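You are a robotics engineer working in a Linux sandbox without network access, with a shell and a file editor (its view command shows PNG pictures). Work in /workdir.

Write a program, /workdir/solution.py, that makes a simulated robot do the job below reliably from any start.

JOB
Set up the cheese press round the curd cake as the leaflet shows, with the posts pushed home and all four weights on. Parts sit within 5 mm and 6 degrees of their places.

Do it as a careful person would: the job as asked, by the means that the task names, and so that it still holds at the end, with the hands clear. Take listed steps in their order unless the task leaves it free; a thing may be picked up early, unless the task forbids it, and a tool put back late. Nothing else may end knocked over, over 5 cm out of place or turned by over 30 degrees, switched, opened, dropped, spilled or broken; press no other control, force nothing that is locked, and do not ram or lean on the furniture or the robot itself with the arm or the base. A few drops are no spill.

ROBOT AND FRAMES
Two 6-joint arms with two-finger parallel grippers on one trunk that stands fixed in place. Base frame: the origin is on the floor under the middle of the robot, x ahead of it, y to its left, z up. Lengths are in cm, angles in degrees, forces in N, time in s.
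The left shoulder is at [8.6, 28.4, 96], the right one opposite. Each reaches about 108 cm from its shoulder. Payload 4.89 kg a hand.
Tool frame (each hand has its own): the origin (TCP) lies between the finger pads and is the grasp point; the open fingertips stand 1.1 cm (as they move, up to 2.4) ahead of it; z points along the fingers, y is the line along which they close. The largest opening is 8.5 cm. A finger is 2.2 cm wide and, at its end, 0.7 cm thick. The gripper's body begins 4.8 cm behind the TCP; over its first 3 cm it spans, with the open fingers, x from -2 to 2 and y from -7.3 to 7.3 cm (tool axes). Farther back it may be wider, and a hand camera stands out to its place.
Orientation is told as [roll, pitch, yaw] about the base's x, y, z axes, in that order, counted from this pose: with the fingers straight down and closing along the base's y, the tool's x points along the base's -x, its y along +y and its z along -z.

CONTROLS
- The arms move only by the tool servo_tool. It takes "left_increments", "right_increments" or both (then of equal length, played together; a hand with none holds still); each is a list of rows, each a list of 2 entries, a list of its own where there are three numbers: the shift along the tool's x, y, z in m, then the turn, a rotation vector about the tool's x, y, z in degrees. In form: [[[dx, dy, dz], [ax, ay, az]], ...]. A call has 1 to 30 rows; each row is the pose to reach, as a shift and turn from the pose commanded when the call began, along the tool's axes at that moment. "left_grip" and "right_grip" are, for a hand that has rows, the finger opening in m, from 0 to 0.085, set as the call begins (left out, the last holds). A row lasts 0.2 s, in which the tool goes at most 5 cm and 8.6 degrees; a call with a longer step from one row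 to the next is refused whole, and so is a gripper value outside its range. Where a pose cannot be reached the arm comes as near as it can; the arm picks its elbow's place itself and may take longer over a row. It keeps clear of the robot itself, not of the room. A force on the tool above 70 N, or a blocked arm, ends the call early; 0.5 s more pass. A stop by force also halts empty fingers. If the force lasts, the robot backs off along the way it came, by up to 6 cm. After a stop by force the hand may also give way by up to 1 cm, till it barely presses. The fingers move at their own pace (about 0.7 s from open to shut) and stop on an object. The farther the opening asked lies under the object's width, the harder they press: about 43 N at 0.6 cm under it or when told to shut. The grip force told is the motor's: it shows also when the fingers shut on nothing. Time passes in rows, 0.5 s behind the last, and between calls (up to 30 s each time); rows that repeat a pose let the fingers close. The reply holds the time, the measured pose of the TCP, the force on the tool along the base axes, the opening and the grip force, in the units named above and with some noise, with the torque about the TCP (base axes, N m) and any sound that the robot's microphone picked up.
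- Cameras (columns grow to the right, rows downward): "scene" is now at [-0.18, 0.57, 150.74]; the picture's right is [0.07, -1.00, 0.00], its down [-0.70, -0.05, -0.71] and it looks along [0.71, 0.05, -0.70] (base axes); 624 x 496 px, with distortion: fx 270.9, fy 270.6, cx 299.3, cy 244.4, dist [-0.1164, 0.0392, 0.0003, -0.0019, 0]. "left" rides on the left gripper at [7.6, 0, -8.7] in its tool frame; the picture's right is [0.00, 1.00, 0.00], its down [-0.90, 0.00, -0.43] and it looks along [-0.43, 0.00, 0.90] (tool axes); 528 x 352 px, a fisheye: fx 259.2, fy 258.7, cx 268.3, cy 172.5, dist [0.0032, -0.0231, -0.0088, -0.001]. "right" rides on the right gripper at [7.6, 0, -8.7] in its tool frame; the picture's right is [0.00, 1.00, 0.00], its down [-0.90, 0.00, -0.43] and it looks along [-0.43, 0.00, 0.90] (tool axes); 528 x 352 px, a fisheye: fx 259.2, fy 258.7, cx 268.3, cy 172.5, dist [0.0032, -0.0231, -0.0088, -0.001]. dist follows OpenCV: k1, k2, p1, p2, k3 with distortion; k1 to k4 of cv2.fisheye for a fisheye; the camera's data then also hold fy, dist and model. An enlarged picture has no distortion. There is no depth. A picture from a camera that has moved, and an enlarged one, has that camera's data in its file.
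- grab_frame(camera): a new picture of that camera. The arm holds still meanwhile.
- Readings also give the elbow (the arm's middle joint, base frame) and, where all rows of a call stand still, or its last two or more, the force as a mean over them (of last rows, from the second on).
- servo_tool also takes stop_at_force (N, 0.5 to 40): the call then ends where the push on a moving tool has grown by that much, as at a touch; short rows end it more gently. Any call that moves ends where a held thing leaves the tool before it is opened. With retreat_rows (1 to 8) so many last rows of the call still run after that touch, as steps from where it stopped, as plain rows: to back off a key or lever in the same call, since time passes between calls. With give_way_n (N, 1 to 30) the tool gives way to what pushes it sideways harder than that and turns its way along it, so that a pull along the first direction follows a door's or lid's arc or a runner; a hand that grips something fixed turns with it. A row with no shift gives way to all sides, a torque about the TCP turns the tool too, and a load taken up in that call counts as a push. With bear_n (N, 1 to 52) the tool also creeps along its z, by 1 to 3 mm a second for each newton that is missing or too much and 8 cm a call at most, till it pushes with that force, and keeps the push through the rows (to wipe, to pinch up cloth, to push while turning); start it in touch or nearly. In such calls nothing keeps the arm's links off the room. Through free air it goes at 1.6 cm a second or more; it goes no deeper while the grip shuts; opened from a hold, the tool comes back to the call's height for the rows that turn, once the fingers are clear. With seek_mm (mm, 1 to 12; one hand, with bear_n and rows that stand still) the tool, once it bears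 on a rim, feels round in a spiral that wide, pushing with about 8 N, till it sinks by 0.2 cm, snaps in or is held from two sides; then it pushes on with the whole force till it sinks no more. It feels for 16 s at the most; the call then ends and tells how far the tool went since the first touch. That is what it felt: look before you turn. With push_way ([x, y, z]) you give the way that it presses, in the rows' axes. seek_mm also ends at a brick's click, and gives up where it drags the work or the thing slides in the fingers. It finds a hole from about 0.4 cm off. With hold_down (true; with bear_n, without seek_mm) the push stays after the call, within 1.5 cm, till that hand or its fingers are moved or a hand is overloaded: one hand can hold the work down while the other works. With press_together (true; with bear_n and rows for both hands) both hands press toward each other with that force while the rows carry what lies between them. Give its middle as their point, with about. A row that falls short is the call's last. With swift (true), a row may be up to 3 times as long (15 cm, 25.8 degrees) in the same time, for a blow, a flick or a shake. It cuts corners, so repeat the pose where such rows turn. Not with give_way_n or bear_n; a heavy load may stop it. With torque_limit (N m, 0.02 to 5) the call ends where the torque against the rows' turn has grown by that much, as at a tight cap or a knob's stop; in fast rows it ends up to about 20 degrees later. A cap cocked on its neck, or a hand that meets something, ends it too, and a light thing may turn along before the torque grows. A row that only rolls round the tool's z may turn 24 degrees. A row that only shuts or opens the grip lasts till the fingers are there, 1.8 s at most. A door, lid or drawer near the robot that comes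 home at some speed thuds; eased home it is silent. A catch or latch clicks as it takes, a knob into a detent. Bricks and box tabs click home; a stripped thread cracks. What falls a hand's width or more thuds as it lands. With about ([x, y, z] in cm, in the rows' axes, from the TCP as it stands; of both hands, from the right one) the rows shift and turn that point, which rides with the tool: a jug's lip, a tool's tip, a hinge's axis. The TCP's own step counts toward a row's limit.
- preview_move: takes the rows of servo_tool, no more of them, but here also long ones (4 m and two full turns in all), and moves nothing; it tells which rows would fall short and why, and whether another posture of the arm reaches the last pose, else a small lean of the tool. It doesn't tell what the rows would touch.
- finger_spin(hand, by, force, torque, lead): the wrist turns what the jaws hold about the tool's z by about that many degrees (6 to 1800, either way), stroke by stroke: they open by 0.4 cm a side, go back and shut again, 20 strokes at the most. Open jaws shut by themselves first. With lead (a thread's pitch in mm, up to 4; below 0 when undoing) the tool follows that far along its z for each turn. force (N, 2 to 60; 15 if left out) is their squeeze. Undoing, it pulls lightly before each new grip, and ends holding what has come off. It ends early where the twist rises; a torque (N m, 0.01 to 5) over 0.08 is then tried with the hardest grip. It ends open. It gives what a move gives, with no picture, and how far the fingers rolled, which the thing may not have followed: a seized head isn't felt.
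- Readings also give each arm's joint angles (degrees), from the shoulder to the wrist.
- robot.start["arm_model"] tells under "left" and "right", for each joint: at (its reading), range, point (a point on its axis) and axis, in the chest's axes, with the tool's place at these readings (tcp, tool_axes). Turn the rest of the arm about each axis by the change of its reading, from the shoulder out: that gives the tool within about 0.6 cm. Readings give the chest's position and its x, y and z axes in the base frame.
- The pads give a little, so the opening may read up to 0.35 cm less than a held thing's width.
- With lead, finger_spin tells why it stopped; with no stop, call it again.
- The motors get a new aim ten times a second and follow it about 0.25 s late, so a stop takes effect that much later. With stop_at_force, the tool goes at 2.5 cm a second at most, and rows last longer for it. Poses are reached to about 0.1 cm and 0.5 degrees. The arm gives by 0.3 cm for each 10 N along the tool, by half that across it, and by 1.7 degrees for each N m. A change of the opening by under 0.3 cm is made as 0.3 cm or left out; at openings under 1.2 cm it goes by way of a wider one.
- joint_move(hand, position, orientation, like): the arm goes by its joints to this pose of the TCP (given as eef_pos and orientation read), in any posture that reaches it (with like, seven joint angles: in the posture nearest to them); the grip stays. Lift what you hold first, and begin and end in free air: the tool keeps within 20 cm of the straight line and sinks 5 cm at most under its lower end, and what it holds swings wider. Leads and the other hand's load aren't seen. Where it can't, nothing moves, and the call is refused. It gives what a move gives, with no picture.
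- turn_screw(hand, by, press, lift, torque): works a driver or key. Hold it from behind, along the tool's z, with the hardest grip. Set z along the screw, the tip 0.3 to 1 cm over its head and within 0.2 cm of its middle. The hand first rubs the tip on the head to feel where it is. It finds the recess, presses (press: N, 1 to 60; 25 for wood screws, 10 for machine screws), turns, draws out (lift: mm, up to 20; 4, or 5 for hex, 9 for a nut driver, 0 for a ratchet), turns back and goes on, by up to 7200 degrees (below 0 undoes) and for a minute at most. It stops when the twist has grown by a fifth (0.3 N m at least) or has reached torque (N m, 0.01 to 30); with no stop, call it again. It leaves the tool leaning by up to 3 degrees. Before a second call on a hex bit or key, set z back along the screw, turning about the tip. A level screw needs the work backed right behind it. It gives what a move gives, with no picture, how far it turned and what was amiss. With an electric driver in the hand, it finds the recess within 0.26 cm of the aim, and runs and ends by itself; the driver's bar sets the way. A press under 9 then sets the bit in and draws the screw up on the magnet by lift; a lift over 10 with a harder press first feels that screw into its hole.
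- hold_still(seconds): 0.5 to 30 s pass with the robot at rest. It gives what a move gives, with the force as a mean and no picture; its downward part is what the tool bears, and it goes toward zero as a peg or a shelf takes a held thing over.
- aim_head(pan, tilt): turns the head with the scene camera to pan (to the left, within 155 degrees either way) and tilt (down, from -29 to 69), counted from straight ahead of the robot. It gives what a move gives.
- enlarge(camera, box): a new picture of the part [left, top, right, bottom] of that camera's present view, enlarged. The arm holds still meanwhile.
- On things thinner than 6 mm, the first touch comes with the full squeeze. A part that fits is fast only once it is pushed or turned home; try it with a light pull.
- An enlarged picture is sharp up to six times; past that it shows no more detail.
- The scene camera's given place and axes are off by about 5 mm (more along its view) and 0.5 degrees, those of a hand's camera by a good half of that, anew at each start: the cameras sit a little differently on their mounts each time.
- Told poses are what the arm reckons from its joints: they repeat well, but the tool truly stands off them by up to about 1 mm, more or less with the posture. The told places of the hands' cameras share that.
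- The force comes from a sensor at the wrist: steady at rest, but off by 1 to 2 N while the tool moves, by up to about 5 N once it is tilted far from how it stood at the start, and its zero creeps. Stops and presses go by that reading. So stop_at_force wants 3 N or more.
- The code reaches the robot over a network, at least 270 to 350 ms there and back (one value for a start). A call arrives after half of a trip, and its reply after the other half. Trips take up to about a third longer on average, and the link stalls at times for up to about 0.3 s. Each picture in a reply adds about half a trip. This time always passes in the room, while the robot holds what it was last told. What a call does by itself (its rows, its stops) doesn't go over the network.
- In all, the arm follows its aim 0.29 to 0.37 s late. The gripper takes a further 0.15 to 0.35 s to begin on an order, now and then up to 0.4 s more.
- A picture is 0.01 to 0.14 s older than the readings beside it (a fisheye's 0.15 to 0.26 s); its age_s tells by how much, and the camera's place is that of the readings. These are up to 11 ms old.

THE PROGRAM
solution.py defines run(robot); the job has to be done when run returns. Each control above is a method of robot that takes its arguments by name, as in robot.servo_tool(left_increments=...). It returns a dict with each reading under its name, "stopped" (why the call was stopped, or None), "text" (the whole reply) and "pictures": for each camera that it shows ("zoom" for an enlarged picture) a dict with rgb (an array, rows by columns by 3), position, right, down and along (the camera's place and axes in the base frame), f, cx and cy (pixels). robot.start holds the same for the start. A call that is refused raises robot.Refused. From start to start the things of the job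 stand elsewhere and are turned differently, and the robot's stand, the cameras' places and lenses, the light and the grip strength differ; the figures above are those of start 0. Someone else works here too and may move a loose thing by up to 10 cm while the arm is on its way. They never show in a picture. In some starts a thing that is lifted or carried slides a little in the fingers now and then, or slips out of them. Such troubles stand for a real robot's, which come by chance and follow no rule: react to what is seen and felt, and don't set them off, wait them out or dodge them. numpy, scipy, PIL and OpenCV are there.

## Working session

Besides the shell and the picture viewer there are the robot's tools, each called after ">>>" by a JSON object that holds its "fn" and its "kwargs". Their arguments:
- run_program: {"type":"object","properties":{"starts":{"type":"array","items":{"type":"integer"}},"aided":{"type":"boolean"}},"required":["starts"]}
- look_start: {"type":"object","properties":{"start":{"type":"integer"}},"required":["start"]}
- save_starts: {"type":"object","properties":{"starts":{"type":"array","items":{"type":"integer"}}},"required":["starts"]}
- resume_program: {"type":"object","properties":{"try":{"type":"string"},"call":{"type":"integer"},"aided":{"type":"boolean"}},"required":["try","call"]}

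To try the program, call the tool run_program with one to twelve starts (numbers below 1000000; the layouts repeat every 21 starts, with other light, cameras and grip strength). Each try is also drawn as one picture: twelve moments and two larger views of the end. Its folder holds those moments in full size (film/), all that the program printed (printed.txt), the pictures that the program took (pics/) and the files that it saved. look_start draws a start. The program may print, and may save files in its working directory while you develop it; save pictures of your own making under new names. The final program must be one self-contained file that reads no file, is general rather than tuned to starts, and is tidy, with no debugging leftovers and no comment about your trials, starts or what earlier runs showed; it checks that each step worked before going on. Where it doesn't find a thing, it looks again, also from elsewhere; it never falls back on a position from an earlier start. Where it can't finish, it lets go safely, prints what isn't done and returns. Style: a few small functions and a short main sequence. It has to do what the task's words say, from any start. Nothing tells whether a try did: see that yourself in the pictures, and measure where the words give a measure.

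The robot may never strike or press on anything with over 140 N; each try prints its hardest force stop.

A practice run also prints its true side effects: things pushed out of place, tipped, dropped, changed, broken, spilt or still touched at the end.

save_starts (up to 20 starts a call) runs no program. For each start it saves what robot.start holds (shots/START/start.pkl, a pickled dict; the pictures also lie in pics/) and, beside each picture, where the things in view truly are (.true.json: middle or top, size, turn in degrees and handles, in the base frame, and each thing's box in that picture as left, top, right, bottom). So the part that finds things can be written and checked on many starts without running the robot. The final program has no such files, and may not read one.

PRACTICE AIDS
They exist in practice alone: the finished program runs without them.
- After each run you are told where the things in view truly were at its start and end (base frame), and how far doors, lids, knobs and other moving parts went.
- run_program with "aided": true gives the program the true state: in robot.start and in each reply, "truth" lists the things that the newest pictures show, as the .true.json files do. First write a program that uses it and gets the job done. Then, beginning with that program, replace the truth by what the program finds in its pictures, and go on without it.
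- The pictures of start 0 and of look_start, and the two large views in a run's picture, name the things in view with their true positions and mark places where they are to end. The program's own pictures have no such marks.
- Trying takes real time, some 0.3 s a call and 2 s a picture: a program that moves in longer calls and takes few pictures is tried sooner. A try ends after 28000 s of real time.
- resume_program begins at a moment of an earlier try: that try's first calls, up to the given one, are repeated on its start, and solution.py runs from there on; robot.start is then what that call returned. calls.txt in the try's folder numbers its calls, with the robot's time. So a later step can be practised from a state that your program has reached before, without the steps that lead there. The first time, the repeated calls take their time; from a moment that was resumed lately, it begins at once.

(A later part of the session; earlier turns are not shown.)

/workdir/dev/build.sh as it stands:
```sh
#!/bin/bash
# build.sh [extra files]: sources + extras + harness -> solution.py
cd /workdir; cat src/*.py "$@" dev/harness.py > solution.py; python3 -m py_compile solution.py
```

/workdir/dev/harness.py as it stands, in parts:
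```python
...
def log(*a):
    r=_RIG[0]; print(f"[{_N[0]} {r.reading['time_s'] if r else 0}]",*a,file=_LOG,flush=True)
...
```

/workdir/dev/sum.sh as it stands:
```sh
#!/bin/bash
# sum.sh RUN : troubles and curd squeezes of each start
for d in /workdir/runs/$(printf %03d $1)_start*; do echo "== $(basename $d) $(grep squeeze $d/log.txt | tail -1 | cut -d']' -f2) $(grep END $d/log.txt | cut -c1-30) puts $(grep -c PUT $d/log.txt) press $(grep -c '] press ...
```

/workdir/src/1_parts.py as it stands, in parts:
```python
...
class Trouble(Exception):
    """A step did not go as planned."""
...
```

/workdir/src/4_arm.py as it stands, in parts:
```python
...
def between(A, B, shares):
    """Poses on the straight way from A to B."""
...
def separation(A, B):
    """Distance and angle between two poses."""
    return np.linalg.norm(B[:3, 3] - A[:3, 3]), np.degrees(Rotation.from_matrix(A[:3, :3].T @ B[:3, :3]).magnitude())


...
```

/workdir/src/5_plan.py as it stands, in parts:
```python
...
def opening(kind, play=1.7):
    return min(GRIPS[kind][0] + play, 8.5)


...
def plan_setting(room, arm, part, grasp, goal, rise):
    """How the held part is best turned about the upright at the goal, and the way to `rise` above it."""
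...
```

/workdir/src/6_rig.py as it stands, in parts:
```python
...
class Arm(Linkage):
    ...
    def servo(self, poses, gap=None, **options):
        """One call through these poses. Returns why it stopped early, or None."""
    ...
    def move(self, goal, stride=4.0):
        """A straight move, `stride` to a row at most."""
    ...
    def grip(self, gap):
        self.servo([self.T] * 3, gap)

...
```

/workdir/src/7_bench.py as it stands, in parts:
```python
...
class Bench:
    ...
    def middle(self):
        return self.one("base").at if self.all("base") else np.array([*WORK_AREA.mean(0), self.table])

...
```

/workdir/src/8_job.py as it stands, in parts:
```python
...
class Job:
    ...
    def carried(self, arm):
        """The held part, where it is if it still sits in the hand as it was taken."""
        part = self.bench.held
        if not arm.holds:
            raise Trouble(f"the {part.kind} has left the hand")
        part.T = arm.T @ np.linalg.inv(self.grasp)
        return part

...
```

View /workdir/pics/m.png

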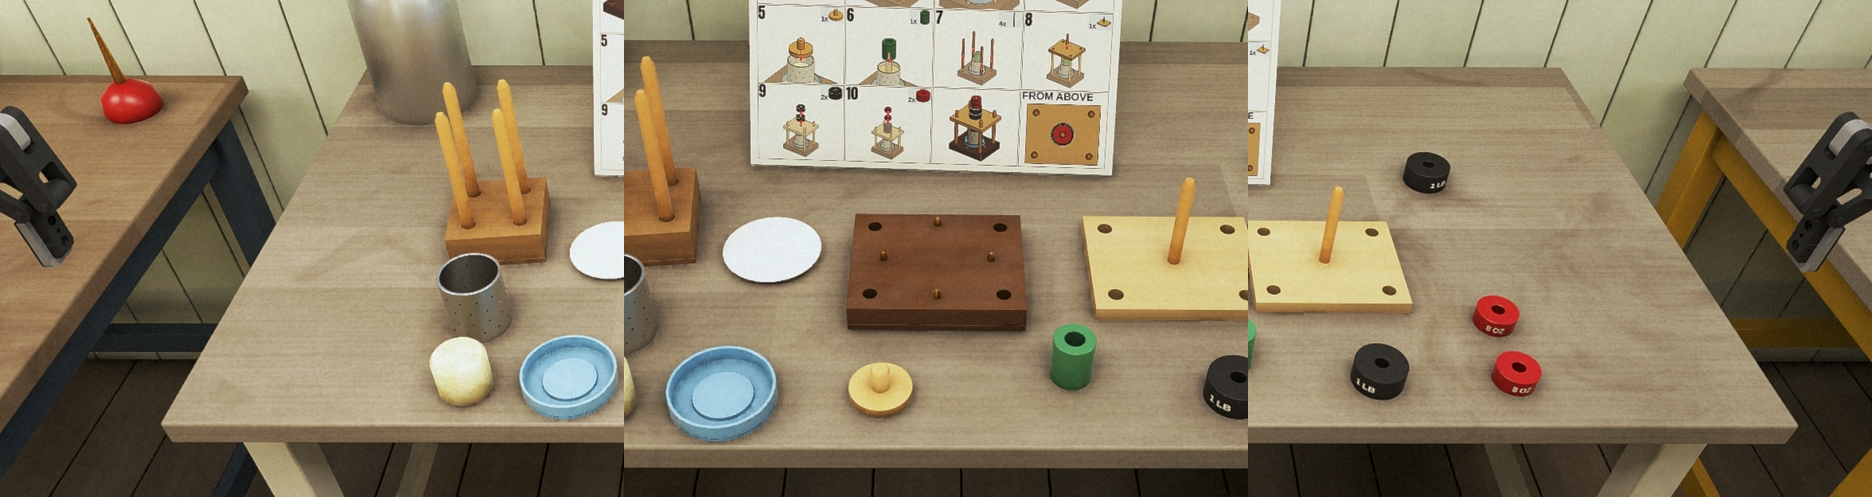

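```bash
cd /workdir && for d in runs/01[356]_* runs/02[78]_* runs/03[45]_*; do grep -H -B2 "left the tool" $d/log.txt | grep -v look | sed -E 's/runs.//; s/.log.txt//; s/np.float64//g; s/; the comm.*//; s/ +/ /g' | grep -E "left the tool" | grep -v TROUBLE | cut -c1-210; done | head -60
```

```text
013_start2:[80 235.1] . l 5 [99.67, 24.29, 77.84] [0.1, 38.7, -149.7] F [-2.37, -0.39, -0.18] gap 5.6 1.6 {'left_grip': 0.04650000000000001} ['stopped in row 5 (left hand): the held thing left the tool
013_start2:[81 236.7] . l 9 [99.67, 24.26, 82.33] [0.2, 38.7, -149.6] F [-2.9, -0.2, -1.0] gap 4.68 0.0 ['stopped in row 5 (left hand): the held thing left the tool
015_start3:[570 1239.3] . l 14 [80.48, -6.13, 93.26] [0.2, 39.1, 114.7] F [0.1, 2.1, 0.2] gap 3.89 0.1 ['heard: thud', 'stopped in row 7 (left hand): the held thing left the tool
015_start3:[597 1298.5] . r 9 [78.6, -11.11, 82.08] [0.0, 38.8, -137.9] F [1.3, 0.2, -0.9] gap 3.57 0.1 ['stopped in row 6 (right hand): the held thing left the tool
016_start0:[111 304.6] . l 3 [96.77, 37.5, 77.98] [0.2, 38.5, -101.6] F [-0.2, 0.58, -0.3] gap 4.96 1.4 {'left_grip': (0.04909999999999999)} ['stopped in row 3 (left hand): the held thing left the tool
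016_start0:[158 389.7] . r 3 [85.5, 7.29, 81.43] [-1.2, 51.0, -134.0] F [-3.14, -1.49, 1.23] gap 4.68 1.3 {'right_grip': (0.045799999999999993)} ['stopped in row 3 (right hand): the held thing left the tool
016_start0:[233 554.0] . l 9 [65.6, 9.87, 84.99] [0.1, 39.1, -167.8] F [0.3, 0.8, -0.8] gap 1.08 1.8 ['stopped in row 8 (left hand): the held thing left the tool
016_start10:[116 358.4] . l 3 [82.99, 20.65, 78.71] [-0.1, 39.4, 143.7] F [2.38, -0.71, -0.25] gap 5.0 1.0 {'left_grip': (0.04909999999999999)} ['stopped in row 3 (left hand): the held thing left the tool
016_start10:[117 360.3] . l 3 [83.0, 20.65, 78.73] [-0.1, 39.4, 143.7] F [2.66, -1.18, -0.52] gap 4.62 1.7 {'left_grip': (0.045799999999999993)} ['stopped in row 3 (left hand): the held thing left the tool
016_start10:[695 1802.7] . r 8 [90.69, -18.91, 105.28] [0.3, 38.9, 134.1] F [1.2, -1.7, 0.8] gap 0.51 0.1 ['heard: thud', 'stopped in row 8 (right hand): the held thing left the tool
016_start17:[200 483.3] . l 9 [90.44, -4.1, 85.83] [-0.2, 24.1, -174.2] F [-0.2, -0.4, -0.7] gap 3.32 0.0 ['stopped in row 9 (left hand): the held thing left the tool
016_start19:[84 258.5] . l 3 [101.92, 33.76, 78.09] [-2.2, 39.7, 124.8] F [-0.69, -1.36, 2.22] gap 5.4 2.7 {'left_grip': (0.052399999999999995)} ['stopped in row 3 (left hand): the held thing left the tool
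016_start19:[117 337.2] . l 3 [102.07, 29.26, 77.92] [-0.3, 52.8, 119.5] F [-1.19, -1.69, 1.64] gap 5.29 0.4 {'left_grip': (0.052399999999999995)} ['stopped in row 3 (left hand): the held thing left the tool
016_start19:[118 339.3] . l 3 [102.06, 29.28, 77.93] [-0.3, 52.7, 119.5] F [-1.38, -1.72, 1.5] gap 5.33 0.3 {'left_grip': (0.04909999999999999)} ['stopped in row 3 (left hand): the held thing left the tool
016_start19:[119 341.8] . l 3 [102.03, 29.27, 77.93] [-0.3, 52.7, 119.5] F [-1.43, -2.01, 1.32] gap 4.74 3.0 {'left_grip': (0.045799999999999993)} ['stopped in row 3 (left hand): the held thing left the tool
016_start7:[84 244.6] . l 3 [97.61, 31.71, 77.88] [0.0, 38.9, 149.9] F [-1.1, 0.99, 1.36] gap 4.99 2.0 {'left_grip': (0.04909999999999999)} ['stopped in row 3 (left hand): the held thing left the tool
028_start1:[571 1252.8] . r 19 [85.67, -7.5, 99.54] [0.3, 38.7, -136.7] F [1.1, 1.7, 0.5] gap 3.93 0.0 ['heard: thud', 'stopped in row 12 (right hand): the held thing left the tool
028_start11:[91 248.5] . l 3 [94.0, 11.52, 78.05] [0.0, 39.2, -161.7] F [0.74, -0.42, 0.57] gap 5.32 0.4 {'left_grip': (0.0527)} ['stopped in row 3 (left hand): the held thing left the tool
028_start11:[92 250.4] . l 3 [93.99, 11.52, 78.0] [0.0, 39.1, -161.7] F [0.68, -0.6, 0.38] gap 5.24 3.3 {'left_grip': (0.0512)} ['stopped in row 3 (left hand): the held thing left the tool
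028_start11:[103 269.1] . l 9 [94.0, 11.53, 85.04] [0.0, 39.1, -161.6] F [0.6, 0.5, -0.1] gap 4.91 0.1 ['stopped in row 9 (left hand): the held thing left the tool
028_start11:[132 344.0] . l 3 [93.68, 11.91, 77.97] [-1.0, 40.6, 149.4] F [-0.2, -2.45, 0.32] gap 5.32 0.5 {'left_grip': (0.0525)} ['stopped in row 3 (left hand): the held thing left the tool
028_start11:[134 347.5] . l 3 [93.67, 11.92, 77.98] [-0.9, 40.6, 149.4] F [-0.25, -2.41, 0.25] gap 5.12 1.4 {'left_grip': (0.0508)} ['stopped in row 3 (left hand): the held thing left the tool
028_start11:[139 356.7] . l 3 [93.65, 11.94, 77.98] [-0.8, 40.6, 149.5] F [-0.01, -2.14, 0.14] gap 5.84 0.0 {'left_grip': (0.0484)} ['stopped in row 3 (left hand): the held thing left the tool
028_start17:[569 1242.0] . r 20 [88.02, -19.51, 95.26] [0.1, 39.1, 152.1] F [-1.8, 0.2, -0.5] gap 3.89 0.1 ['heard: thud', 'stopped in row 10 (right hand): the held thing left the tool
028_start4:[92 265.2] . l 3 [93.44, 17.68, 78.56] [-0.7, 30.5, -132.5] F [0.94, -0.12, 0.35] gap 5.26 0.2 {'left_grip': (0.052199999999999996)} ['stopped in row 3 (left hand): the held thing left the tool
028_start8:[94 264.0] . l 3 [92.7, 35.97, 77.86] [0.5, 15.1, -125.8] F [0.33, -0.64, 0.95] gap 5.36 1.0 {'left_grip': (0.0527)} ['stopped in row 3 (left hand): the held thing left the tool
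028_start8:[96 267.9] . l 3 [92.69, 35.97, 77.83] [0.4, 15.1, -125.8] F [0.33, -0.61, 0.54] gap 6.16 1.6 {'left_grip': (0.05229999999999999)} ['stopped in row 3 (left hand): the held thing left the tool
028_start8:[98 271.5] . l 3 [92.68, 35.96, 77.86] [0.4, 15.1, -125.8] F [0.46, -0.55, 0.41] gap 5.69 1.7 {'left_grip': (0.0498)} ['stopped in row 3 (left hand): the held thing left the tool
035_start24:[532 1237.2] . r 10 [84.35, 1.22, 104.15] [0.0, 38.4, -128.4] F [-0.1, 1.4, 1.3] gap 3.88 0.0 ['heard: thud', 'stopped in row 6 (right hand): the held thing left the tool
```

```bash
cd /workdir && cat > dev/drop.py <<'E'

# ---- dev only: lets parts fall on purpose, to exercise the recovery
DROP=%DROP%
_DONE=[]; _RNG=[None]
_put=Job.put
def _put2(self,arm,place):
    kind=self.bench.held.kind
    if _RNG[0] is None: _RNG[0]=np.random.default_rng(int(abs(self.bench.middle[0])*10)+%SEED%)
    if _DONE.count(kind)<DROP.get(kind,0) and isinstance(place,Seat) and _DONE[-1:]!=[(kind,len(self.bench.seated))]:
        _DONE.extend([kind,(kind,len(self.bench.seated))])
        part=self.carried(arm); plan=plan_setting(self.bench.room,arm,part,self.grasp,place.T,place.rise)
        f=_RNG[0].choice([0,.15,.3,.5]); goal=between(arm.T,plan[1][0],[f])[0]
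        if f: arm.move(goal,3.0)
        log('TROUBLE forced drop',kind,f,self.carried(arm).at)
        nxt=between(arm.T,plan[1][0],[min(1,(4 if f else 0)/max(separation(arm.T,plan[1][0])[0],1))])[0]
        try: arm.servo(between(arm.T,nxt,[.2,.4,.6,.8,1,1]),opening(kind,.8))
        except Trouble: pass
        arm.grip(opening(kind,1.0))
        raise Trouble('dropped')
    return _put(self,arm,place)
Job.put=_put2
E
cat > dev/mkdrop.sh <<'E'
#!/bin/bash
# mkdrop.sh "{'post':1}" seed
cd /workdir; sed "s/%DROP%/$1/; s/%SEED%/${2:-0}/" dev/drop.py > /tmp/drop_.py; dev/build.sh /tmp/drop_.py
E
chmod +x dev/mkdrop.sh; dev/mkdrop.sh "{'pan':1,'mould':1,'follower':1,'block':1,'post':1,'large weight':1}" 0
```

```text
(no output)
```

>>> {"fn": "run_program", "kwargs": {"starts": [1,2,3,5], "aided": true}}

```text
start 1: the program ran to its end; ended at 1821 s after 789 calls; force stops 0; side effects: none; picture: runs/036_start1/film.png
truly, at the start (base frame, cm): press base middle [87.1, 6.3, 76.0], turned 89.0 degrees; whey pan middle [70.6, 22.5, 75.0], turned 12.0 degrees; curd cake middle [99.6, 13.6, 76.5], turned 77.0 degrees; cheese mould middle [68.9, 38.4, 77.7], turned 103.0 degrees; follower middle [70.8, 1.1, 75.8], turned -93.0 degrees; pusher block middle [68.2, -9.2, 76.5], turned 2.0 degrees; top board middle [85.8, -18.9, 80.1], turned 4.0 degrees; large weight middle [69.1, -18.5, 75.4], turned 57.0 degrees; large weight middle [71.2, -32.9, 75.4], turned -98.0 degrees; small weight middle [71.7, -41.2, 75.0], turned 127.0 degrees; small weight middle [84.3, -33.0, 75.0], turned 57.0 degrees; press post middle [83.4, 44.9, 84.4], turned -88.0 degrees; press post middle [89.4, 45.1, 84.4], turned -88.0 degrees; press post middle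 [83.6, 38.9, 84.4], turned -88.0 degrees; press post middle [89.6, 39.1, 84.4], turned -88.0 degrees; post rack middle [86.5, 42.0, 76.2], turned -88.0 degrees
truly, at the end (base frame, cm): press base middle [87.1, 6.3, 76.0], turned 89.0 degrees; whey pan middle [87.1, 6.3, 78.2], turned -4.0 degrees; curd cake middle [87.1, 6.3, 80.4], turned 70.0 degrees; cheese mould middle [87.0, 6.3, 81.3], turned 2.0 degrees; follower middle [87.0, 6.4, 84.7], turned -79.0 degrees; pusher block middle [87.0, 6.4, 86.6], turned 4.0 degrees; top board middle [87.1, 6.3, 95.2], turned 89.0 degrees; large weight middle [87.1, 6.4, 94.8], turned 85.0 degrees; large weight middle [87.1, 6.3, 92.0], turned -75.0 degrees; small weight middle [87.1, 6.3, 97.2], turned 159.0 degrees; small weight middle [87.1, 6.3, 99.3], turned 86.0 degrees; press post middle [92.3, 12.8, 84.6], turned -179.0 degrees; press post middle [82.1, 13.0, 84.6], turned -105.0 degrees; press post middle [92.1, -0.4, 84.6], turned -115.0 degrees; press post middle [81.9, -0.2, 84.6], turned -115.0 degrees
Trouble with the pan: dropped.
Trouble with the pan: the right arm did not get to its goal: stopped in row 7 (right hand): the held thing left the tool; the commanded pose is now the measured one.
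Trouble with the mould: dropped.
Trouble with the follower: dropped.
Trouble with the block: dropped.
Trouble with the post: dropped.
Trouble with the large weight: dropped.
The cheese press is set up.

start 2: the program ran to its end; ended at 1699 s after 766 calls; force stops 0; side effects: none; picture: runs/036_start2/film.png
truly, at the start (base frame, cm): press base middle [87.5, 3.9, 76.0], turned -102.0 degrees; whey pan middle [72.6, 21.6, 75.0], turned -94.0 degrees; curd cake middle [99.9, 24.4, 76.5], turned 12.0 degrees; cheese mould middle [67.8, 39.9, 77.7], turned -132.0 degrees; follower middle [71.1, 2.3, 75.8], turned 156.0 degrees; pusher block middle [75.3, -15.5, 76.5], turned 160.0 degrees; top board middle [91.9, -32.0, 80.1], turned 153.0 degrees; large weight middle [99.2, -13.8, 75.4], turned -161.0 degrees; large weight middle [68.7, -30.7, 75.4], turned 51.0 degrees; small weight middle [66.2, -13.7, 75.0], turned 153.0 degrees; small weight middle [85.5, -48.1, 75.0], turned 93.0 degrees; press post middle [87.8, 42.7, 84.4], turned -69.0 degrees; press post middle [93.4, 44.9, 84.4], turned -69.0 degrees; press post middle [89.9, 37.1, 84.4], turned -69.0 degrees; press post middle [95.5, 39.3, 84.4], turned -69.0 degrees; post rack middle [91.7, 41.0, 76.2], turned -69.0 degrees
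truly, at the end (base frame, cm): press base middle [87.5, 3.9, 76.0], turned -102.0 degrees; whey pan middle [87.5, 3.9, 78.2], turned -106.0 degrees; curd cake middle [87.5, 3.9, 80.4], turned 1.0 degrees; cheese mould middle [87.6, 3.9, 81.3], turned -161.0 degrees; follower middle [87.5, 3.9, 84.7], turned 42.0 degrees; pusher block middle [87.5, 3.9, 86.6], turned -179.0 degrees; top board middle [87.5, 3.8, 95.2], turned -102.0 degrees; large weight middle [87.5, 3.8, 94.8], turned -150.0 degrees; large weight middle [87.4, 3.9, 92.0], turned 77.0 degrees; small weight middle [87.5, 3.9, 97.2], turned 165.0 degrees; small weight middle [87.5, 3.8, 99.3], turned 129.0 degrees; press post middle [93.9, 9.2, 84.6], turned -95.0 degrees; press post middle [83.9, 11.4, 84.6], turned -89.0 degrees; press post middle [91.1, -3.7, 84.6], turned -96.0 degrees; press post middle [81.2, -1.5, 84.6], turned -96.0 degrees
Trouble with the pan: dropped.
Trouble with the mould: dropped.
Trouble with the follower: dropped.
Trouble with the block: dropped.
Trouble with the post: dropped.
Trouble with the large weight: dropped.
The cheese press is set up.

start 3: the program ran to its end; ended at 1766 s after 765 calls; force stops 0; side effects: none; picture: runs/036_start3/film.png
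truly, at the start (base frame, cm): press base middle [86.7, 8.6, 76.0], turned -156.0 degrees; whey pan middle [65.8, 27.8, 75.0], turned 161.0 degrees; curd cake middle [78.3, 32.1, 76.5], turned 176.0 degrees; cheese mould middle [103.9, 54.3, 77.7], turned -108.0 degrees; follower middle [67.5, 2.8, 75.8], turned 83.0 degrees; pusher block middle [75.4, -8.8, 76.5], turned -142.0 degrees; top board middle [91.8, -17.7, 80.1], turned -108.0 degrees; large weight middle [75.7, -30.4, 75.4], turned -15.0 degrees; large weight middle [84.3, -33.9, 75.4], turned 75.0 degrees; small weight middle [77.2, -16.1, 75.0], turned 5.0 degrees; small weight middle [69.5, -42.1, 75.0], turned 145.0 degrees; press post middle [75.2, 49.3, 84.4], turned -102.0 degrees; press post middle [81.1, 48.1, 84.4], turned -102.0 degrees; press post middle [74.0, 43.4, 84.4], turned -102.0 degrees; press post middle [79.9, 42.2, 84.4], turned -102.0 degrees; post rack middle [77.5, 45.8, 76.2], turned -102.0 degrees
truly, at the end (base frame, cm): press base middle [86.7, 8.6, 76.0], turned -156.0 degrees; whey pan middle [86.6, 8.6, 78.2], turned 147.0 degrees; curd cake middle [86.6, 8.6, 80.4], turned 163.0 degrees; cheese mould middle [86.7, 8.5, 81.3], turned -115.0 degrees; follower middle [86.7, 8.5, 84.7], turned 90.0 degrees; pusher block middle [86.6, 8.5, 86.6], turned -119.0 degrees; top board middle [86.7, 8.6, 95.2], turned -156.0 degrees; large weight middle [86.6, 8.6, 92.0], turned 14.0 degrees; large weight middle [86.6, 8.6, 94.8], turned 104.0 degrees; small weight middle [86.7, 8.6, 99.3], turned 23.0 degrees; small weight middle [86.6, 8.7, 97.2], turned -179.0 degrees; press post middle [94.8, 6.7, 84.6], turned -138.0 degrees; press post middle [78.6, 10.6, 84.6],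 turned -129.0 degrees; press post middle [82.7, 1.3, 84.6], turned -141.0 degrees; press post middle [90.6, 16.0, 84.6], turned -126.0 degrees
Trouble with the pan: dropped.
Trouble with the mould: dropped.
Trouble with the follower: dropped.
Trouble with the block: dropped.
Trouble with the post: dropped.
Trouble with the large weight: dropped.
The cheese press is set up.

start 5: the program ran to its end; ended at 1137 s after 327 calls; force stops 0; side effects: none; picture: runs/036_start5/film.png
truly, at the start (base frame, cm): press base middle [86.1, -6.7, 76.0], turned -88.0 degrees; whey pan middle [75.0, 13.1, 75.0], turned -85.0 degrees; curd cake middle [103.5, 11.6, 76.5], turned 19.0 degrees; cheese mould middle [71.3, 26.9, 77.7], turned -95.0 degrees; follower middle [71.1, -5.8, 75.8], turned -127.0 degrees; pusher block middle [100.0, -12.8, 76.5], turned -139.0 degrees; top board middle [93.8, -26.0, 80.1], turned 177.0 degrees; large weight middle [77.3, -29.8, 75.4], turned -24.0 degrees; large weight middle [91.3, -47.8, 75.4], turned -3.0 degrees; small weight middle [73.2, -15.2, 75.0], turned 139.0 degrees; small weight middle [82.6, -40.4, 75.0], turned 111.0 degrees; press post middle [84.4, 41.8, 84.4], turned -113.0 degrees; press post middle [90.0, 39.5, 84.4], turned -113.0 degrees; press post middle [82.1, 36.3, 84.4], turned -113.0 degrees; press post middle [87.6, 33.9, 84.4], turned -113.0 degrees
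truly, at the end (base frame, cm): press base middle [86.1, -6.7, 76.0], turned -88.0 degrees; whey pan middle [81.0, 4.6, 77.0], turned -98.0 degrees; curd cake middle [103.5, 11.6, 76.5], turned 19.0 degrees; cheese mould middle [71.3, 26.9, 77.7], turned -95.0 degrees; follower middle [71.1, -5.8, 75.8], turned -127.0 degrees; pusher block middle [100.0, -12.8, 76.5], turned -139.0 degrees; top board middle [93.8, -26.0, 80.1], turned 177.0 degrees; large weight middle [77.3, -29.8, 75.4], turned -24.0 degrees; large weight middle [91.3, -47.8, 75.4], turned -3.0 degrees; small weight middle [73.2, -15.2, 75.0], turned 139.0 degrees; small weight middle [82.6, -40.4, 75.0], turned 111.0 degrees; press post middle [84.4, 41.8, 84.4], turned -113.0 degrees; press post middle [90.0, 39.5, 84.4], turned -113.0 degrees; press post middle [82.1, 36.3, 84.4], turned -113.0 degrees; press post middle [87.6, 33.9, 84.4], turned -113.0 degrees
Trouble with the pan: dropped.
Trouble with the pan: the fingers did not close on the pan.
Trouble with the pan: the fingers did not close on the pan.
Trouble with the pan: the fingers did not close on the pan.
Trouble with the pan: the fingers did not close on the pan.
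Trouble with the pan: the fingers did not close on the pan.
Stopped: the pan could not be put in its place.
Not done: pan, curd, mould, follower, block, post, post, post, post, board, large weight, large weight, small weight, small weight.
```

```bash
cd /workdir && dev/sum.sh 36 200 | sed -E 's/MISSING.*//' | head -90
```

```text
== 036_start1  squeeze 5.01 2.38 [789 1818.5] END cpu 230.67743 puts 20 press 42
[37 120.2] sought {'least': 0.7} [('leaflet', [114.0, 0.8, 87.0], 58, 0.76), ('post', [89.6, 39.2, 84.2], 0, 0.95), ('post', [83.6, 39.0, 84.2], 0, 0.93), ('post', [83.4, 45.0, 84.2], 0, 0.91), ('post
[55 188.1] TROUBLE forced drop pan 0.0 [70.5  22.54 80.78]
[57 192.7] TROUBLE dropped
[69 219.3] sought {'least': 0.75} [('pan', [70.6, 22.6, 74.8], 0, 0.95)] 
[81 253.9] TROUBLE the right arm  7 (right hand): the held thing left the tool
[93 280.6] sought {'least': 0.75} [('pan', [70.7, 22.6, 74.8], 0, 0.94)] 
[191 472.9] TROUBLE forced drop mould 0.0 [68.79 38.58 81.17]
[193 476.8] TROUBLE dropped
[204 492.9] sought {'least': 0.75} [('mould', [63.7, 42.5, 77.0], 90, 0.81)] 
[204 492.9] STEP mould [66.38 39.84 77.01] left 53 LYING
[252 621.7] TROUBLE forced drop follower 0.15 [73.33  1.96 82.19]
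[254 625.3] TROUBLE dropped
[266 651.0] sought {'least': 0.75} [('follower', [74.1, 2.4, 75.7], 0, 0.95)] 
[314 754.6] TROUBLE forced drop block 0.5 [77.67 -1.36 85.89]
[316 758.9] TROUBLE dropped
[328 784.6] sought {'least': 0.75} [('block', [76.1, -4.0, 75.7], 90, 0.95)] 
[328 784.6] STEP block [77.18 -6.24 75.69] right 53 LYING
[381 903.7] TROUBLE forced drop post 0.5 [81.07 43.52 81.76]
[383 907.4] TROUBLE dropped
[395 931.5] sought {'least': 0.75} [('post', [72.3, 53.3, 74.5], 90, 0.87)] 
[395 931.5] STEP post [77.2  45.09 74.47] left 75 LYING
[617 1418.6] TROUBLE forced drop large weight 0.5 [ 75.65 -10.98  93.24]
[619 1422.3] TROUBLE dropped
[631 1448.0] sought {'least': 0.75} [('large weight', [74.2, -11.8, 75.2], 0, 0.96)] 
== 036_start2  squeeze 4.93 2.88 [766 1696.3] END cpu 175.11033 puts 20 press 42
[37 119.5] sought {'least': 0.7} [('leaflet', [114.6, 2.0, 87.2], 59, 0.81), ('post', [95.6, 39.4, 84.2], 0, 0.95), ('post', [87.8, 42.9, 84.2], 0, 0.93), ('post', [93.4, 45.0, 84.2], 0, 0.92), ('post
[56 188.0] TROUBLE forced drop pan 0.3 [77.15 16.27 81.83]
[58 192.2] TROUBLE dropped
[70 217.4] sought {'least': 0.75} [('pan', [77.7, 16.1, 74.7], 0, 0.91)] 
[169 401.4] TROUBLE forced drop mould 0.3 [73.81 29.08 82.19]
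[171 405.0] TROUBLE dropped
[183 429.2] sought {'least': 0.75} [('mould', [74.3, 28.1, 77.4], 0, 0.9)] 
[238 550.9] TROUBLE forced drop follower 0.5 [79.36  3.23 85.29]
[240 554.5] TROUBLE dropped
[251 571.8] sought {'least': 0.75} [('follower', [62.6, 11.0, 75.6], 0, 0.94)] 
[300 673.0] TROUBLE forced drop block 0.15 [ 77.19 -12.59  82.22]
[302 676.5] TROUBLE dropped
[314 701.4] sought {'least': 0.75} [('block', [81.1, -10.0, 75.7], 90, 0.91)] 
[314 701.4] STEP block [83.53 -9.51 75.68] left 53 LYING
[363 813.2] TROUBLE forced drop post 0.0 [87.78 42.66 81.57]
[365 817.3] TROUBLE dropped
[377 841.9] sought {'least': 0.75} [('post', [87.8, 42.9, 84.2], 0, 0.94)] 
[598 1315.8] TROUBLE forced drop large weight 0.0 [ 68.95 -30.71  86.42]
[600 1319.9] TROUBLE dropped
[611 1338.6] sought {'least': 0.75} [('large weight', [68.4, -31.0, 75.2], 0, 0.94)] 
== 036_start3  squeeze 4.81 3.82 [765 1763.0] END cpu 174.68619 puts 20 press 42
[37 123.4] sought {'least': 0.7} [('leaflet', [110.9, -2.3, 87.3], 59, 0.73), ('post', [73.9, 43.4, 84.2], 0, 0.92), ('post', [81.0, 48.1, 84.2], 0, 0.92), ('post', [79.8, 42.2, 84.2], 0, 0.88), ('pos
[54 188.0] TROUBLE forced drop pan 0.5 [76.3  18.19 82.45]
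[56 191.7] TROUBLE dropped
[67 210.6] sought {'least': 0.75} [('pan', [76.6, 18.1, 74.9], 0, 0.89)] 
[170 418.0] TROUBLE forced drop mould 0.15 [101.32  47.47  81.65]
[172 421.7] TROUBLE dropped
[184 447.2] sought {'least': 0.75} [('mould', [100.9, 46.9, 77.5], 0, 0.93)] 
[236 571.5] TROUBLE forced drop follower 0.15 [70.41  3.76 82.12]
[238 575.3] TROUBLE dropped
[250 602.3] sought {'least': 0.75} [('follower', [71.0, 3.8, 75.6], 0, 0.9)] 
[298 720.8] TROUBLE forced drop block 0.15 [77.19 -6.22 82.34]
[300 724.6] TROUBLE dropped
[312 750.4] sought {'least': 0.75} [('block', [77.5, -5.3, 76.3], 0, 0.96)] 
[362 864.5] TROUBLE forced drop post 0.3 [80.23 32.51 81.73]
[364 868.2] TROUBLE dropped
[375 885.9] sought {'least': 0.75} [('post', [80.7, 31.5, 83.3], 0, 0.93)] 
[592 1365.5] TROUBLE forced drop large weight 0.15 [ 76.98 -26.68  88.45]
[594 1369.3] TROUBLE dropped
[606 1394.3] sought {'least': 0.75} [('large weight', [79.3, -27.6, 75.2], 0, 0.96)] 
== 036_start5  [327 1134.6] END cpu 418.27548 puts 1 press 0
[37 119.5] sought {'least': 0.7} [('leaflet', [120.5, -7.4, 87.3], 58, 0.83), ('post', [84.5, 41.9, 84.3], 0, 0.94), ('post', [90.1, 39.6, 84.3], 0, 0.94), ('post', [87.7, 34.1, 84.3], 0, 0.93), ('pos
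[56 190.7] TROUBLE forced drop pan 0.5 [80.61  3.25 82.49]
[58 195.0] TROUBLE dropped
[70 221.2] sought {'least': 0.75} [] 
[98 323.7] sought {'least': 0.75} [] 
[98 323.7] sought {'heights': (0, 1.5, 3.2, 4.5), 'loose': 8} [('pan', [81.1, 5.0, 77.7], 8, 0.68)] 
[109 383.4] TROUBLE the fingers did not close on the pan
[121 409.9] sought {'least': 0.75} [] 
[149 511.6] sought {'least': 0.75} [] 
[149 511.6] sought {'heights': (0, 1.5, 3.2, 4.5), 'loose': 8} [('pan', [81.1, 5.0, 77.7], 8, 0.69)] 
[163 575.6] TROUBLE the fingers did not close on the pan
[175 602.2] sought {'least': 0.75} [] 
[203 704.4] sought {'least': 0.75} [] 
[203 704.4] sought {'heights': (0, 1.5, 3.2, 4.5), 'loose': 8} [('pan', [80.9, 4.6, 77.6], 3, 0.69)] 
[214 759.9] TROUBLE the fingers did not close on the pan
[225 779.1] sought {'least': 0.75} [] 
[253 880.6] sought {'least': 0.75} [] 
[253 880.6] sought {'heights': (0, 1.5, 3.2, 4.5), 'loose': 8} [('pan', [80.9, 4.6, 77.6], 4, 0.67)] 
[266 938.9] TROUBLE the fingers did not close on the pan
[277 958.0] sought {'least': 0.75} [] 
[305 1059.8] sought {'least': 0.75} [] 
[305 1059.8] sought {'heights': (0, 1.5, 3.2, 4.5), 'loose': 8} [('pan', [80.9, 4.6, 77.6], 3, 0.7)] 
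[316 1115.4] TROUBLE the fingers did not close on the pan
```

View /workdir/runs/036_start5/film.png

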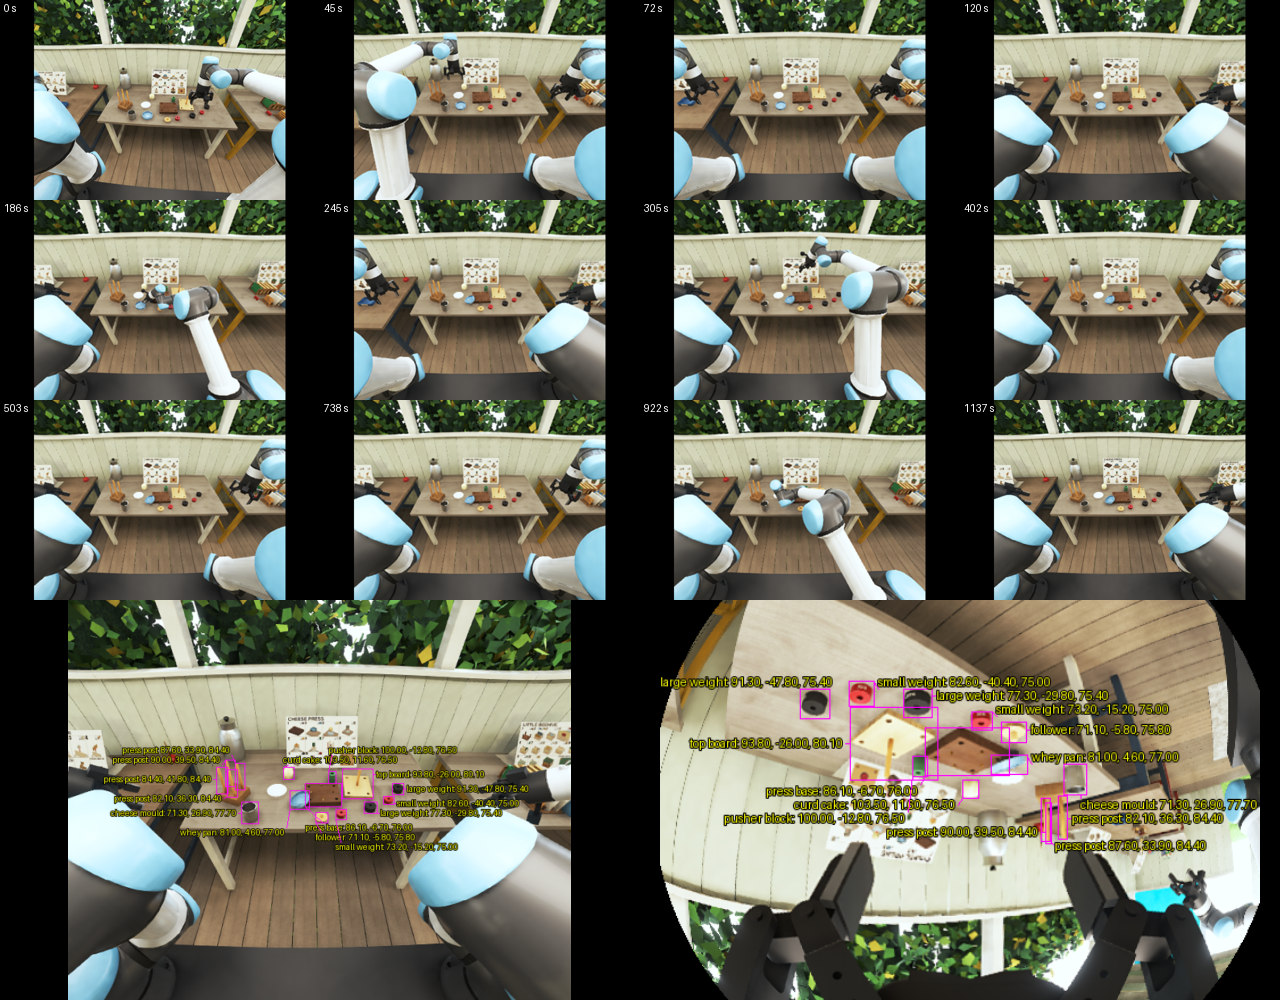

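```bash
cd /workdir; sed -i 's/f=_RNG\[0\].choice(\[0,.15,.3,.5\]); goal=between(arm.T,plan\[1\]\[0\],\[f\])\[0\]/f=_RNG[0].choice([0,.2,.35,.5,.65,.8]); goal=between(arm.T,plan[1][0],[f])[0]/' dev/drop.py && dev/mkdrop.sh "{'post':2,'board':1,'large weight':2,'small weight':2}" 1
```

```text
(no output)
```

>>> {"fn": "run_program", "kwargs": {"starts": [4,6,7,9], "aided": true}}

```text
start 4: the program ran to its end; ended at 961 s after 412 calls; force stops 0; side effects: none; picture: runs/037_start4/film.png
truly, at the start (base frame, cm): press base middle [80.1, -6.5, 76.0], turned -93.0 degrees; whey pan middle [70.0, 11.6, 75.0], turned 95.0 degrees; curd cake middle [93.6, 17.8, 76.9], turned -104.0 degrees; cheese mould middle [69.5, 35.5, 77.7], turned -126.0 degrees; follower middle [66.7, 0.8, 75.8], turned -70.0 degrees; pusher block middle [97.5, -8.8, 76.5], turned 74.0 degrees; top board middle [93.4, -34.7, 80.1], turned -82.0 degrees; large weight middle [74.8, -30.3, 75.4], turned 89.0 degrees; large weight middle [62.5, -18.7, 75.4], turned -139.0 degrees; small weight middle [77.0, -38.1, 75.0], turned 117.0 degrees; small weight middle [78.7, -22.4, 75.0], turned -171.0 degrees; press post middle [84.5, 37.0, 84.4], turned -102.0 degrees; press post middle [90.3, 35.8, 84.4], turned -102.0 degrees; press post middle [83.2, 31.1, 84.4], turned -102.0 degrees; press post middle [89.1, 29.9, 84.4], turned -102.0 degrees
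truly, at the end (base frame, cm): press base middle [80.1, -6.5, 76.0], turned -93.0 degrees; whey pan middle [80.2, -6.5, 78.2], turned 82.0 degrees; curd cake middle [80.1, -6.5, 80.4], turned -132.0 degrees; cheese mould middle [80.2, -6.5, 81.3], turned -153.0 degrees; follower middle [80.1, -6.5, 84.7], turned -73.0 degrees; pusher block middle [80.1, -6.4, 86.6], turned 76.0 degrees; top board middle [93.4, -34.7, 80.1], turned -82.0 degrees; large weight middle [74.8, -30.3, 75.4], turned 89.0 degrees; large weight middle [62.5, -18.7, 75.4], turned -139.0 degrees; small weight middle [77.0, -38.1, 75.0], turned 117.0 degrees; small weight middle [78.7, -22.4, 75.0], turned -171.0 degrees; press post middle [85.6, -0.2, 84.6], turned -129.0 degrees; press post middle [84.8, -13.4, 84.6], turned -135.0 degrees; press post middle [83.4, 9.5, 76.4], turned -11.0 degrees; press post middle [90.4, -16.4, 74.7], turned 179.0 degrees
Trouble with the post: dropped.
Trouble with the post: dropped.
Trouble with the post: no way was found to bring the post.
Trouble with the post: no way was found to bring the post.
Trouble with the post: no way was found to bring the post.
Trouble with the post: no way was found to bring the post.
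Trouble with the post: no way was found to bring the post.
Trouble with the post: no way was found to bring the post.
Stopped: the post could not be put in its place.
Not done: post, post, board, large weight, large weight, small weight, small weight.

start 6: the program ran to its end; ended at 1788 s after 767 calls; force stops 0; side effects: none; picture: runs/037_start6/film.png
truly, at the start (base frame, cm): press base middle [86.4, -7.8, 76.0], turned 95.0 degrees; whey pan middle [68.2, 0.4, 75.0], turned -25.0 degrees; curd cake middle [104.2, 7.5, 76.9], turned 108.0 degrees; cheese mould middle [75.8, 12.9, 77.7], turned -159.0 degrees; follower middle [68.1, 32.0, 75.8], turned -26.0 degrees; pusher block middle [66.3, -21.5, 76.5], turned -37.0 degrees; top board middle [82.0, -33.8, 80.1], turned -170.0 degrees; large weight middle [66.0, -31.5, 75.4], turned -166.0 degrees; large weight middle [68.3, -54.2, 75.4], turned 80.0 degrees; small weight middle [76.7, -57.5, 75.0], turned -167.0 degrees; small weight middle [85.7, -56.1, 75.0], turned 165.0 degrees; press post middle [85.6, 33.8, 84.4], turned -126.0 degrees; press post middle [90.4, 30.3, 84.4], turned -126.0 degrees; press post middle [82.0, 29.0, 84.4], turned -126.0 degrees; press post middle [86.9, 25.4, 84.4], turned -126.0 degrees
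truly, at the end (base frame, cm): press base middle [86.4, -7.7, 76.0], turned 95.0 degrees; whey pan middle [86.4, -7.8, 78.2], turned -28.0 degrees; cheese mould middle [86.4, -7.8, 81.3], turned -171.0 degrees; follower middle [86.5, -7.8, 84.7], turned -51.0 degrees; pusher block middle [86.5, -7.8, 86.6], turned -32.0 degrees; top board middle [86.3, -7.7, 95.2], turned -85.0 degrees; large weight middle [86.3, -7.8, 94.8], turned -168.0 degrees; large weight middle [86.3, -7.7, 92.0], turned 115.0 degrees; small weight middle [86.3, -7.7, 97.2], turned -117.0 degrees; small weight middle [86.3, -7.7, 99.3], turned -157.0 degrees; press post middle [90.9, -0.7, 84.6], turned 0.0 degrees; press post middle [80.7, -1.7, 84.6], turned -151.0 degrees; press post middle [92.1, -13.8, 84.6], turned -154.0 degrees; press post middle [81.9, -14.8, 84.6], turned -151.0 degrees
Trouble with the post: dropped.
Trouble with the post: dropped.
Trouble with the board: dropped.
Trouble with the large weight: dropped.
Trouble with the large weight: dropped.
Trouble with the small weight: dropped.
Trouble with the small weight: dropped.
The cheese press is set up.

start 7: the program ran to its end; ended at 1334 s after 461 calls; force stops 0; side effects: none; picture: runs/037_start7/film.png
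truly, at the start (base frame, cm): press base middle [79.6, -8.5, 76.0], turned -99.0 degrees; whey pan middle [97.4, -3.3, 75.0], turned -12.0 degrees; curd cake middle [98.2, 31.4, 76.5], turned -64.0 degrees; cheese mould middle [70.4, 23.6, 77.7], turned -39.0 degrees; follower middle [64.6, 1.2, 75.8], turned -57.0 degrees; pusher block middle [75.1, 11.0, 76.5], turned -116.0 degrees; top board middle [89.4, -31.3, 80.1], turned 30.0 degrees; large weight middle [82.4, -46.3, 75.4], turned 0.0 degrees; large weight middle [71.8, -30.3, 75.4], turned 8.0 degrees; small weight middle [75.4, -62.5, 75.0], turned 114.0 degrees; small weight middle [80.5, -55.2, 75.0], turned -99.0 degrees; press post middle [80.0, 29.6, 84.4], turned -84.0 degrees; press post middle [86.0, 30.3, 84.4], turned -84.0 degrees; press post middle [80.7, 23.7, 84.4], turned -84.0 degrees; press post middle [86.7, 24.4, 84.4], turned -84.0 degrees
truly, at the end (base frame, cm): press base middle [79.6, -8.5, 76.0], turned -99.0 degrees; whey pan middle [79.5, -8.5, 78.2], turned -17.0 degrees; curd cake middle [79.6, -8.5, 80.4], turned -91.0 degrees; cheese mould middle [79.5, -8.5, 81.3], turned -54.0 degrees; follower middle [79.5, -8.5, 84.7], turned -60.0 degrees; pusher block middle [79.5, -8.5, 86.6], turned -131.0 degrees; top board middle [89.4, -31.3, 80.1], turned 30.0 degrees; large weight middle [82.4, -46.3, 75.4], turned 0.0 degrees; large weight middle [71.8, -30.3, 75.4], turned 8.0 degrees; small weight middle [75.4, -62.5, 75.0], turned 114.0 degrees; small weight middle [80.5, -55.2, 75.0], turned -99.0 degrees; press post middle [85.6, -2.8, 84.6], turned 49.0 degrees; press post middle [86.0, 30.3, 84.4], turned -84.0 degrees; press post middle [80.7, 23.7, 84.4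], turned -84.0 degrees; press post middle [86.7, 24.4, 84.4], turned -84.0 degrees
Trouble with the post: dropped.
Trouble with the post: the post did not snap home.
Trouble with the post: the post is not where it was seen.
Trouble with the post: the post is not where it was seen.
Trouble with the post: the post is not where it was seen.
Trouble with the post: the post is not where it was seen.
Stopped: the post could not be put in its place.
Not done: post, post, post, post, board, large weight, large weight, small weight, small weight.

start 9: the program ran to its end; ended at 1251 s after 445 calls; force stops 0; side effects: none; picture: runs/037_start9/film.png
truly, at the start (base frame, cm): press base middle [78.0, 1.1, 76.0], turned -92.0 degrees; whey pan middle [70.6, 17.9, 75.0], turned -91.0 degrees; curd cake middle [95.6, 8.6, 76.5], turned -36.0 degrees; cheese mould middle [73.5, 30.6, 77.7], turned 108.0 degrees; follower middle [72.3, -14.8, 75.8], turned 98.0 degrees; pusher block middle [66.1, 5.3, 76.5], turned 28.0 degrees; top board middle [90.1, -32.4, 80.1], turned -88.0 degrees; large weight middle [93.7, -3.4, 75.4], turned 53.0 degrees; large weight middle [67.5, -24.5, 75.4], turned 126.0 degrees; small weight middle [95.7, -17.9, 75.0], turned -50.0 degrees; small weight middle [94.7, -46.9, 75.0], turned -64.0 degrees; press post middle [80.9, 46.3, 84.4], turned -91.0 degrees; press post middle [86.9, 46.3, 84.4], turned -91.0 degrees; press post middle [80.8, 40.3, 84.4], turned -91.0 degrees; press post middle [86.8, 40.3, 84.4], turned -91.0 degrees
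truly, at the end (base frame, cm): press base middle [78.0, 1.1, 76.0], turned -92.0 degrees; whey pan middle [78.0, 1.1, 78.2], turned -99.0 degrees; cheese mould middle [78.1, 1.2, 81.3], turned 88.0 degrees; follower middle [78.2, 1.2, 84.7], turned 114.0 degrees; pusher block middle [78.1, 1.3, 86.6], turned 32.0 degrees; top board middle [90.1, -32.4, 80.1], turned -88.0 degrees; large weight middle [93.7, -3.4, 75.4], turned 53.0 degrees; large weight middle [67.5, -24.5, 75.4], turned 126.0 degrees; small weight middle [95.7, -17.9, 75.0], turned -50.0 degrees; small weight middle [94.7, -46.9, 75.0], turned -64.0 degrees; press post middle [80.9, 46.3, 84.4], turned -91.0 degrees; press post middle [86.9, 46.3, 84.4], turned -91.0 degrees; press post middle [83.4, 7.5, 84.6], turned 68.0 degrees; press post middle [86.8, 40.3, 84.4], turned -91.0 degrees
Trouble with the post: dropped.
Trouble with the post: the post did not snap home.
Trouble with the post: the post is not where it was seen.
Trouble with the post: the post is not where it was seen.
Trouble with the post: the post is not where it was seen.
Trouble with the post: the post is not where it was seen.
Stopped: the post could not be put in its place.
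Not done: post, post, post, post, board, large weight, large weight, small weight, small weight.
```

```bash
cd /workdir && dev/sum.sh 37 200 | sed -E 's/MISSING.*//' | grep -v "0.7}" | uniq -f2 | head -70; grep -n "did not snap" runs/037_start7/log.txt runs/037_start9/log.txt
```

```text
== 037_start4  squeeze 4.99 2.22 [412 957.7] END cpu 196.478984 puts 9 press 21
[252 591.5] TROUBLE forced drop post 0.35 [84.05 20.17 81.89]
[254 595.3] TROUBLE dropped
[265 612.7] sought {'least': 0.75} [('post', [87.2, 3.8, 74.7], 90, 0.75)] 
[315 764.0] TROUBLE forced drop post 0.8 [90.72 -3.39 83.35]
[317 767.9] TROUBLE dropped
[328 787.0] sought {'least': 0.75} [('post', [90.1, -16.9, 74.6], 90, 0.8)] 
[370 912.0] TROUBLE no way was found to bring the post
[405 950.4] TROUBLE the post could not be put in its place
== 037_start6  squeeze 4.76 3.2 [767 1785.1] END cpu 184.82087 puts 21 press 42
[255 595.9] TROUBLE forced drop post 0.0 [82.04 29.01 81.69]
[257 600.2] TROUBLE dropped
[269 626.1] sought {'least': 0.75} [('post', [82.1, 28.9, 84.3], 0, 0.91)] 
[325 761.9] TROUBLE forced drop post 0.8 [83.54 18.09 85.32]
[327 765.7] TROUBLE dropped
[338 787.7] sought {'least': 0.75} [('post', [73.8, 22.5, 74.7], 90, 0.96)] 
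[338 787.7] STEP post [82.42 18.28 74.74] left 75 LYING
[469 1079.0] TROUBLE forced drop board 0.0 [ 82.06 -33.86  81.23]
[471 1083.8] TROUBLE dropped
[482 1102.1] sought {'least': 0.75} [('board', [82.1, -33.9, 80.0], 0, 0.98)] 
[530 1223.1] TROUBLE forced drop large weight 0.65 [ 75.5  -22.36  95.35]
[532 1226.9] TROUBLE dropped
[544 1254.6] sought {'least': 0.75} [('large weight', [77.6, -18.5, 75.3], 0, 0.96)] 
[594 1385.5] TROUBLE forced drop large weight 0.2 [ 76.88 -19.09  85.52]
[596 1389.3] TROUBLE dropped
[608 1414.0] sought {'least': 0.75} [('large weight', [76.5, -19.2, 75.2], 0, 0.96)] 
[658 1549.9] TROUBLE forced drop small weight 0.65 [ 81.32 -36.74  92.42]
[660 1553.7] TROUBLE dropped
[672 1578.5] sought {'least': 0.75} [('small weight', [82.3, -36.2, 75.0], 0, 0.94)] 
[722 1696.7] TROUBLE forced drop small weight 0.0 [ 85.72 -56.35  80.96]
[724 1700.9] TROUBLE dropped
[735 1718.6] sought {'least': 0.75} [('small weight', [84.9, -57.3, 75.0], 0, 0.94)] 
== 037_start7  squeeze 4.95 1.98 [461 1331.2] END cpu 408.64461 puts 7 press 18
[257 602.9] TROUBLE forced drop post 0.2 [79.19 29.22 81.81]
[259 606.7] TROUBLE dropped
[271 632.0] sought {'least': 0.75} [('post', [69.0, 23.8, 74.6], 90, 0.93)] 
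[271 632.0] STEP post [63.73 15.81 74.56] left 82 LYING
[306 711.3] TROUBLE the post did not snap home
[321 745.0] TROUBLE the post is not where it was seen
[332 764.2] sought {'least': 0.75} [] 
[364 934.3] TROUBLE the post is not where it was seen
[375 953.2] sought {'least': 0.75} [] 
[407 1123.3] TROUBLE the post is not where it was seen
[418 1142.5] sought {'least': 0.75} [] 
[450 1312.1] TROUBLE the post is not where it was seen
[451 1316.6] TROUBLE the post could not be put in its place
== 037_start9  squeeze 4.92 2.6 [445 1248.5] END cpu 405.56436 puts 7 press 18
[243 537.8] TROUBLE forced drop post 0.65 [82.31 18.99 82.04]
[245 541.4] TROUBLE dropped
[256 558.9] sought {'least': 0.75} [('post', [64.2, 18.6, 74.8], 90, 0.95)] 
[256 558.9] STEP post [58.18 11.13 74.82] left 75 LYING
[290 638.3] TROUBLE the post did not snap home
[305 671.2] TROUBLE the post is not where it was seen
[316 690.2] sought {'least': 0.75} [] 
[348 858.1] TROUBLE the post is not where it was seen
[359 876.3] sought {'least': 0.75} [] 
[391 1044.1] TROUBLE the post is not where it was seen
[402 1062.3] sought {'least': 0.75} [] 
[434 1230.1] TROUBLE the post is not where it was seen
[435 1234.6] TROUBLE the post could not be put in its place
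runs/037_start7/log.txt:353:[306 711.3] TROUBLE the post did not snap home
runs/037_start9/log.txt:340:[290 638.3] TROUBLE the post did not snap home
```

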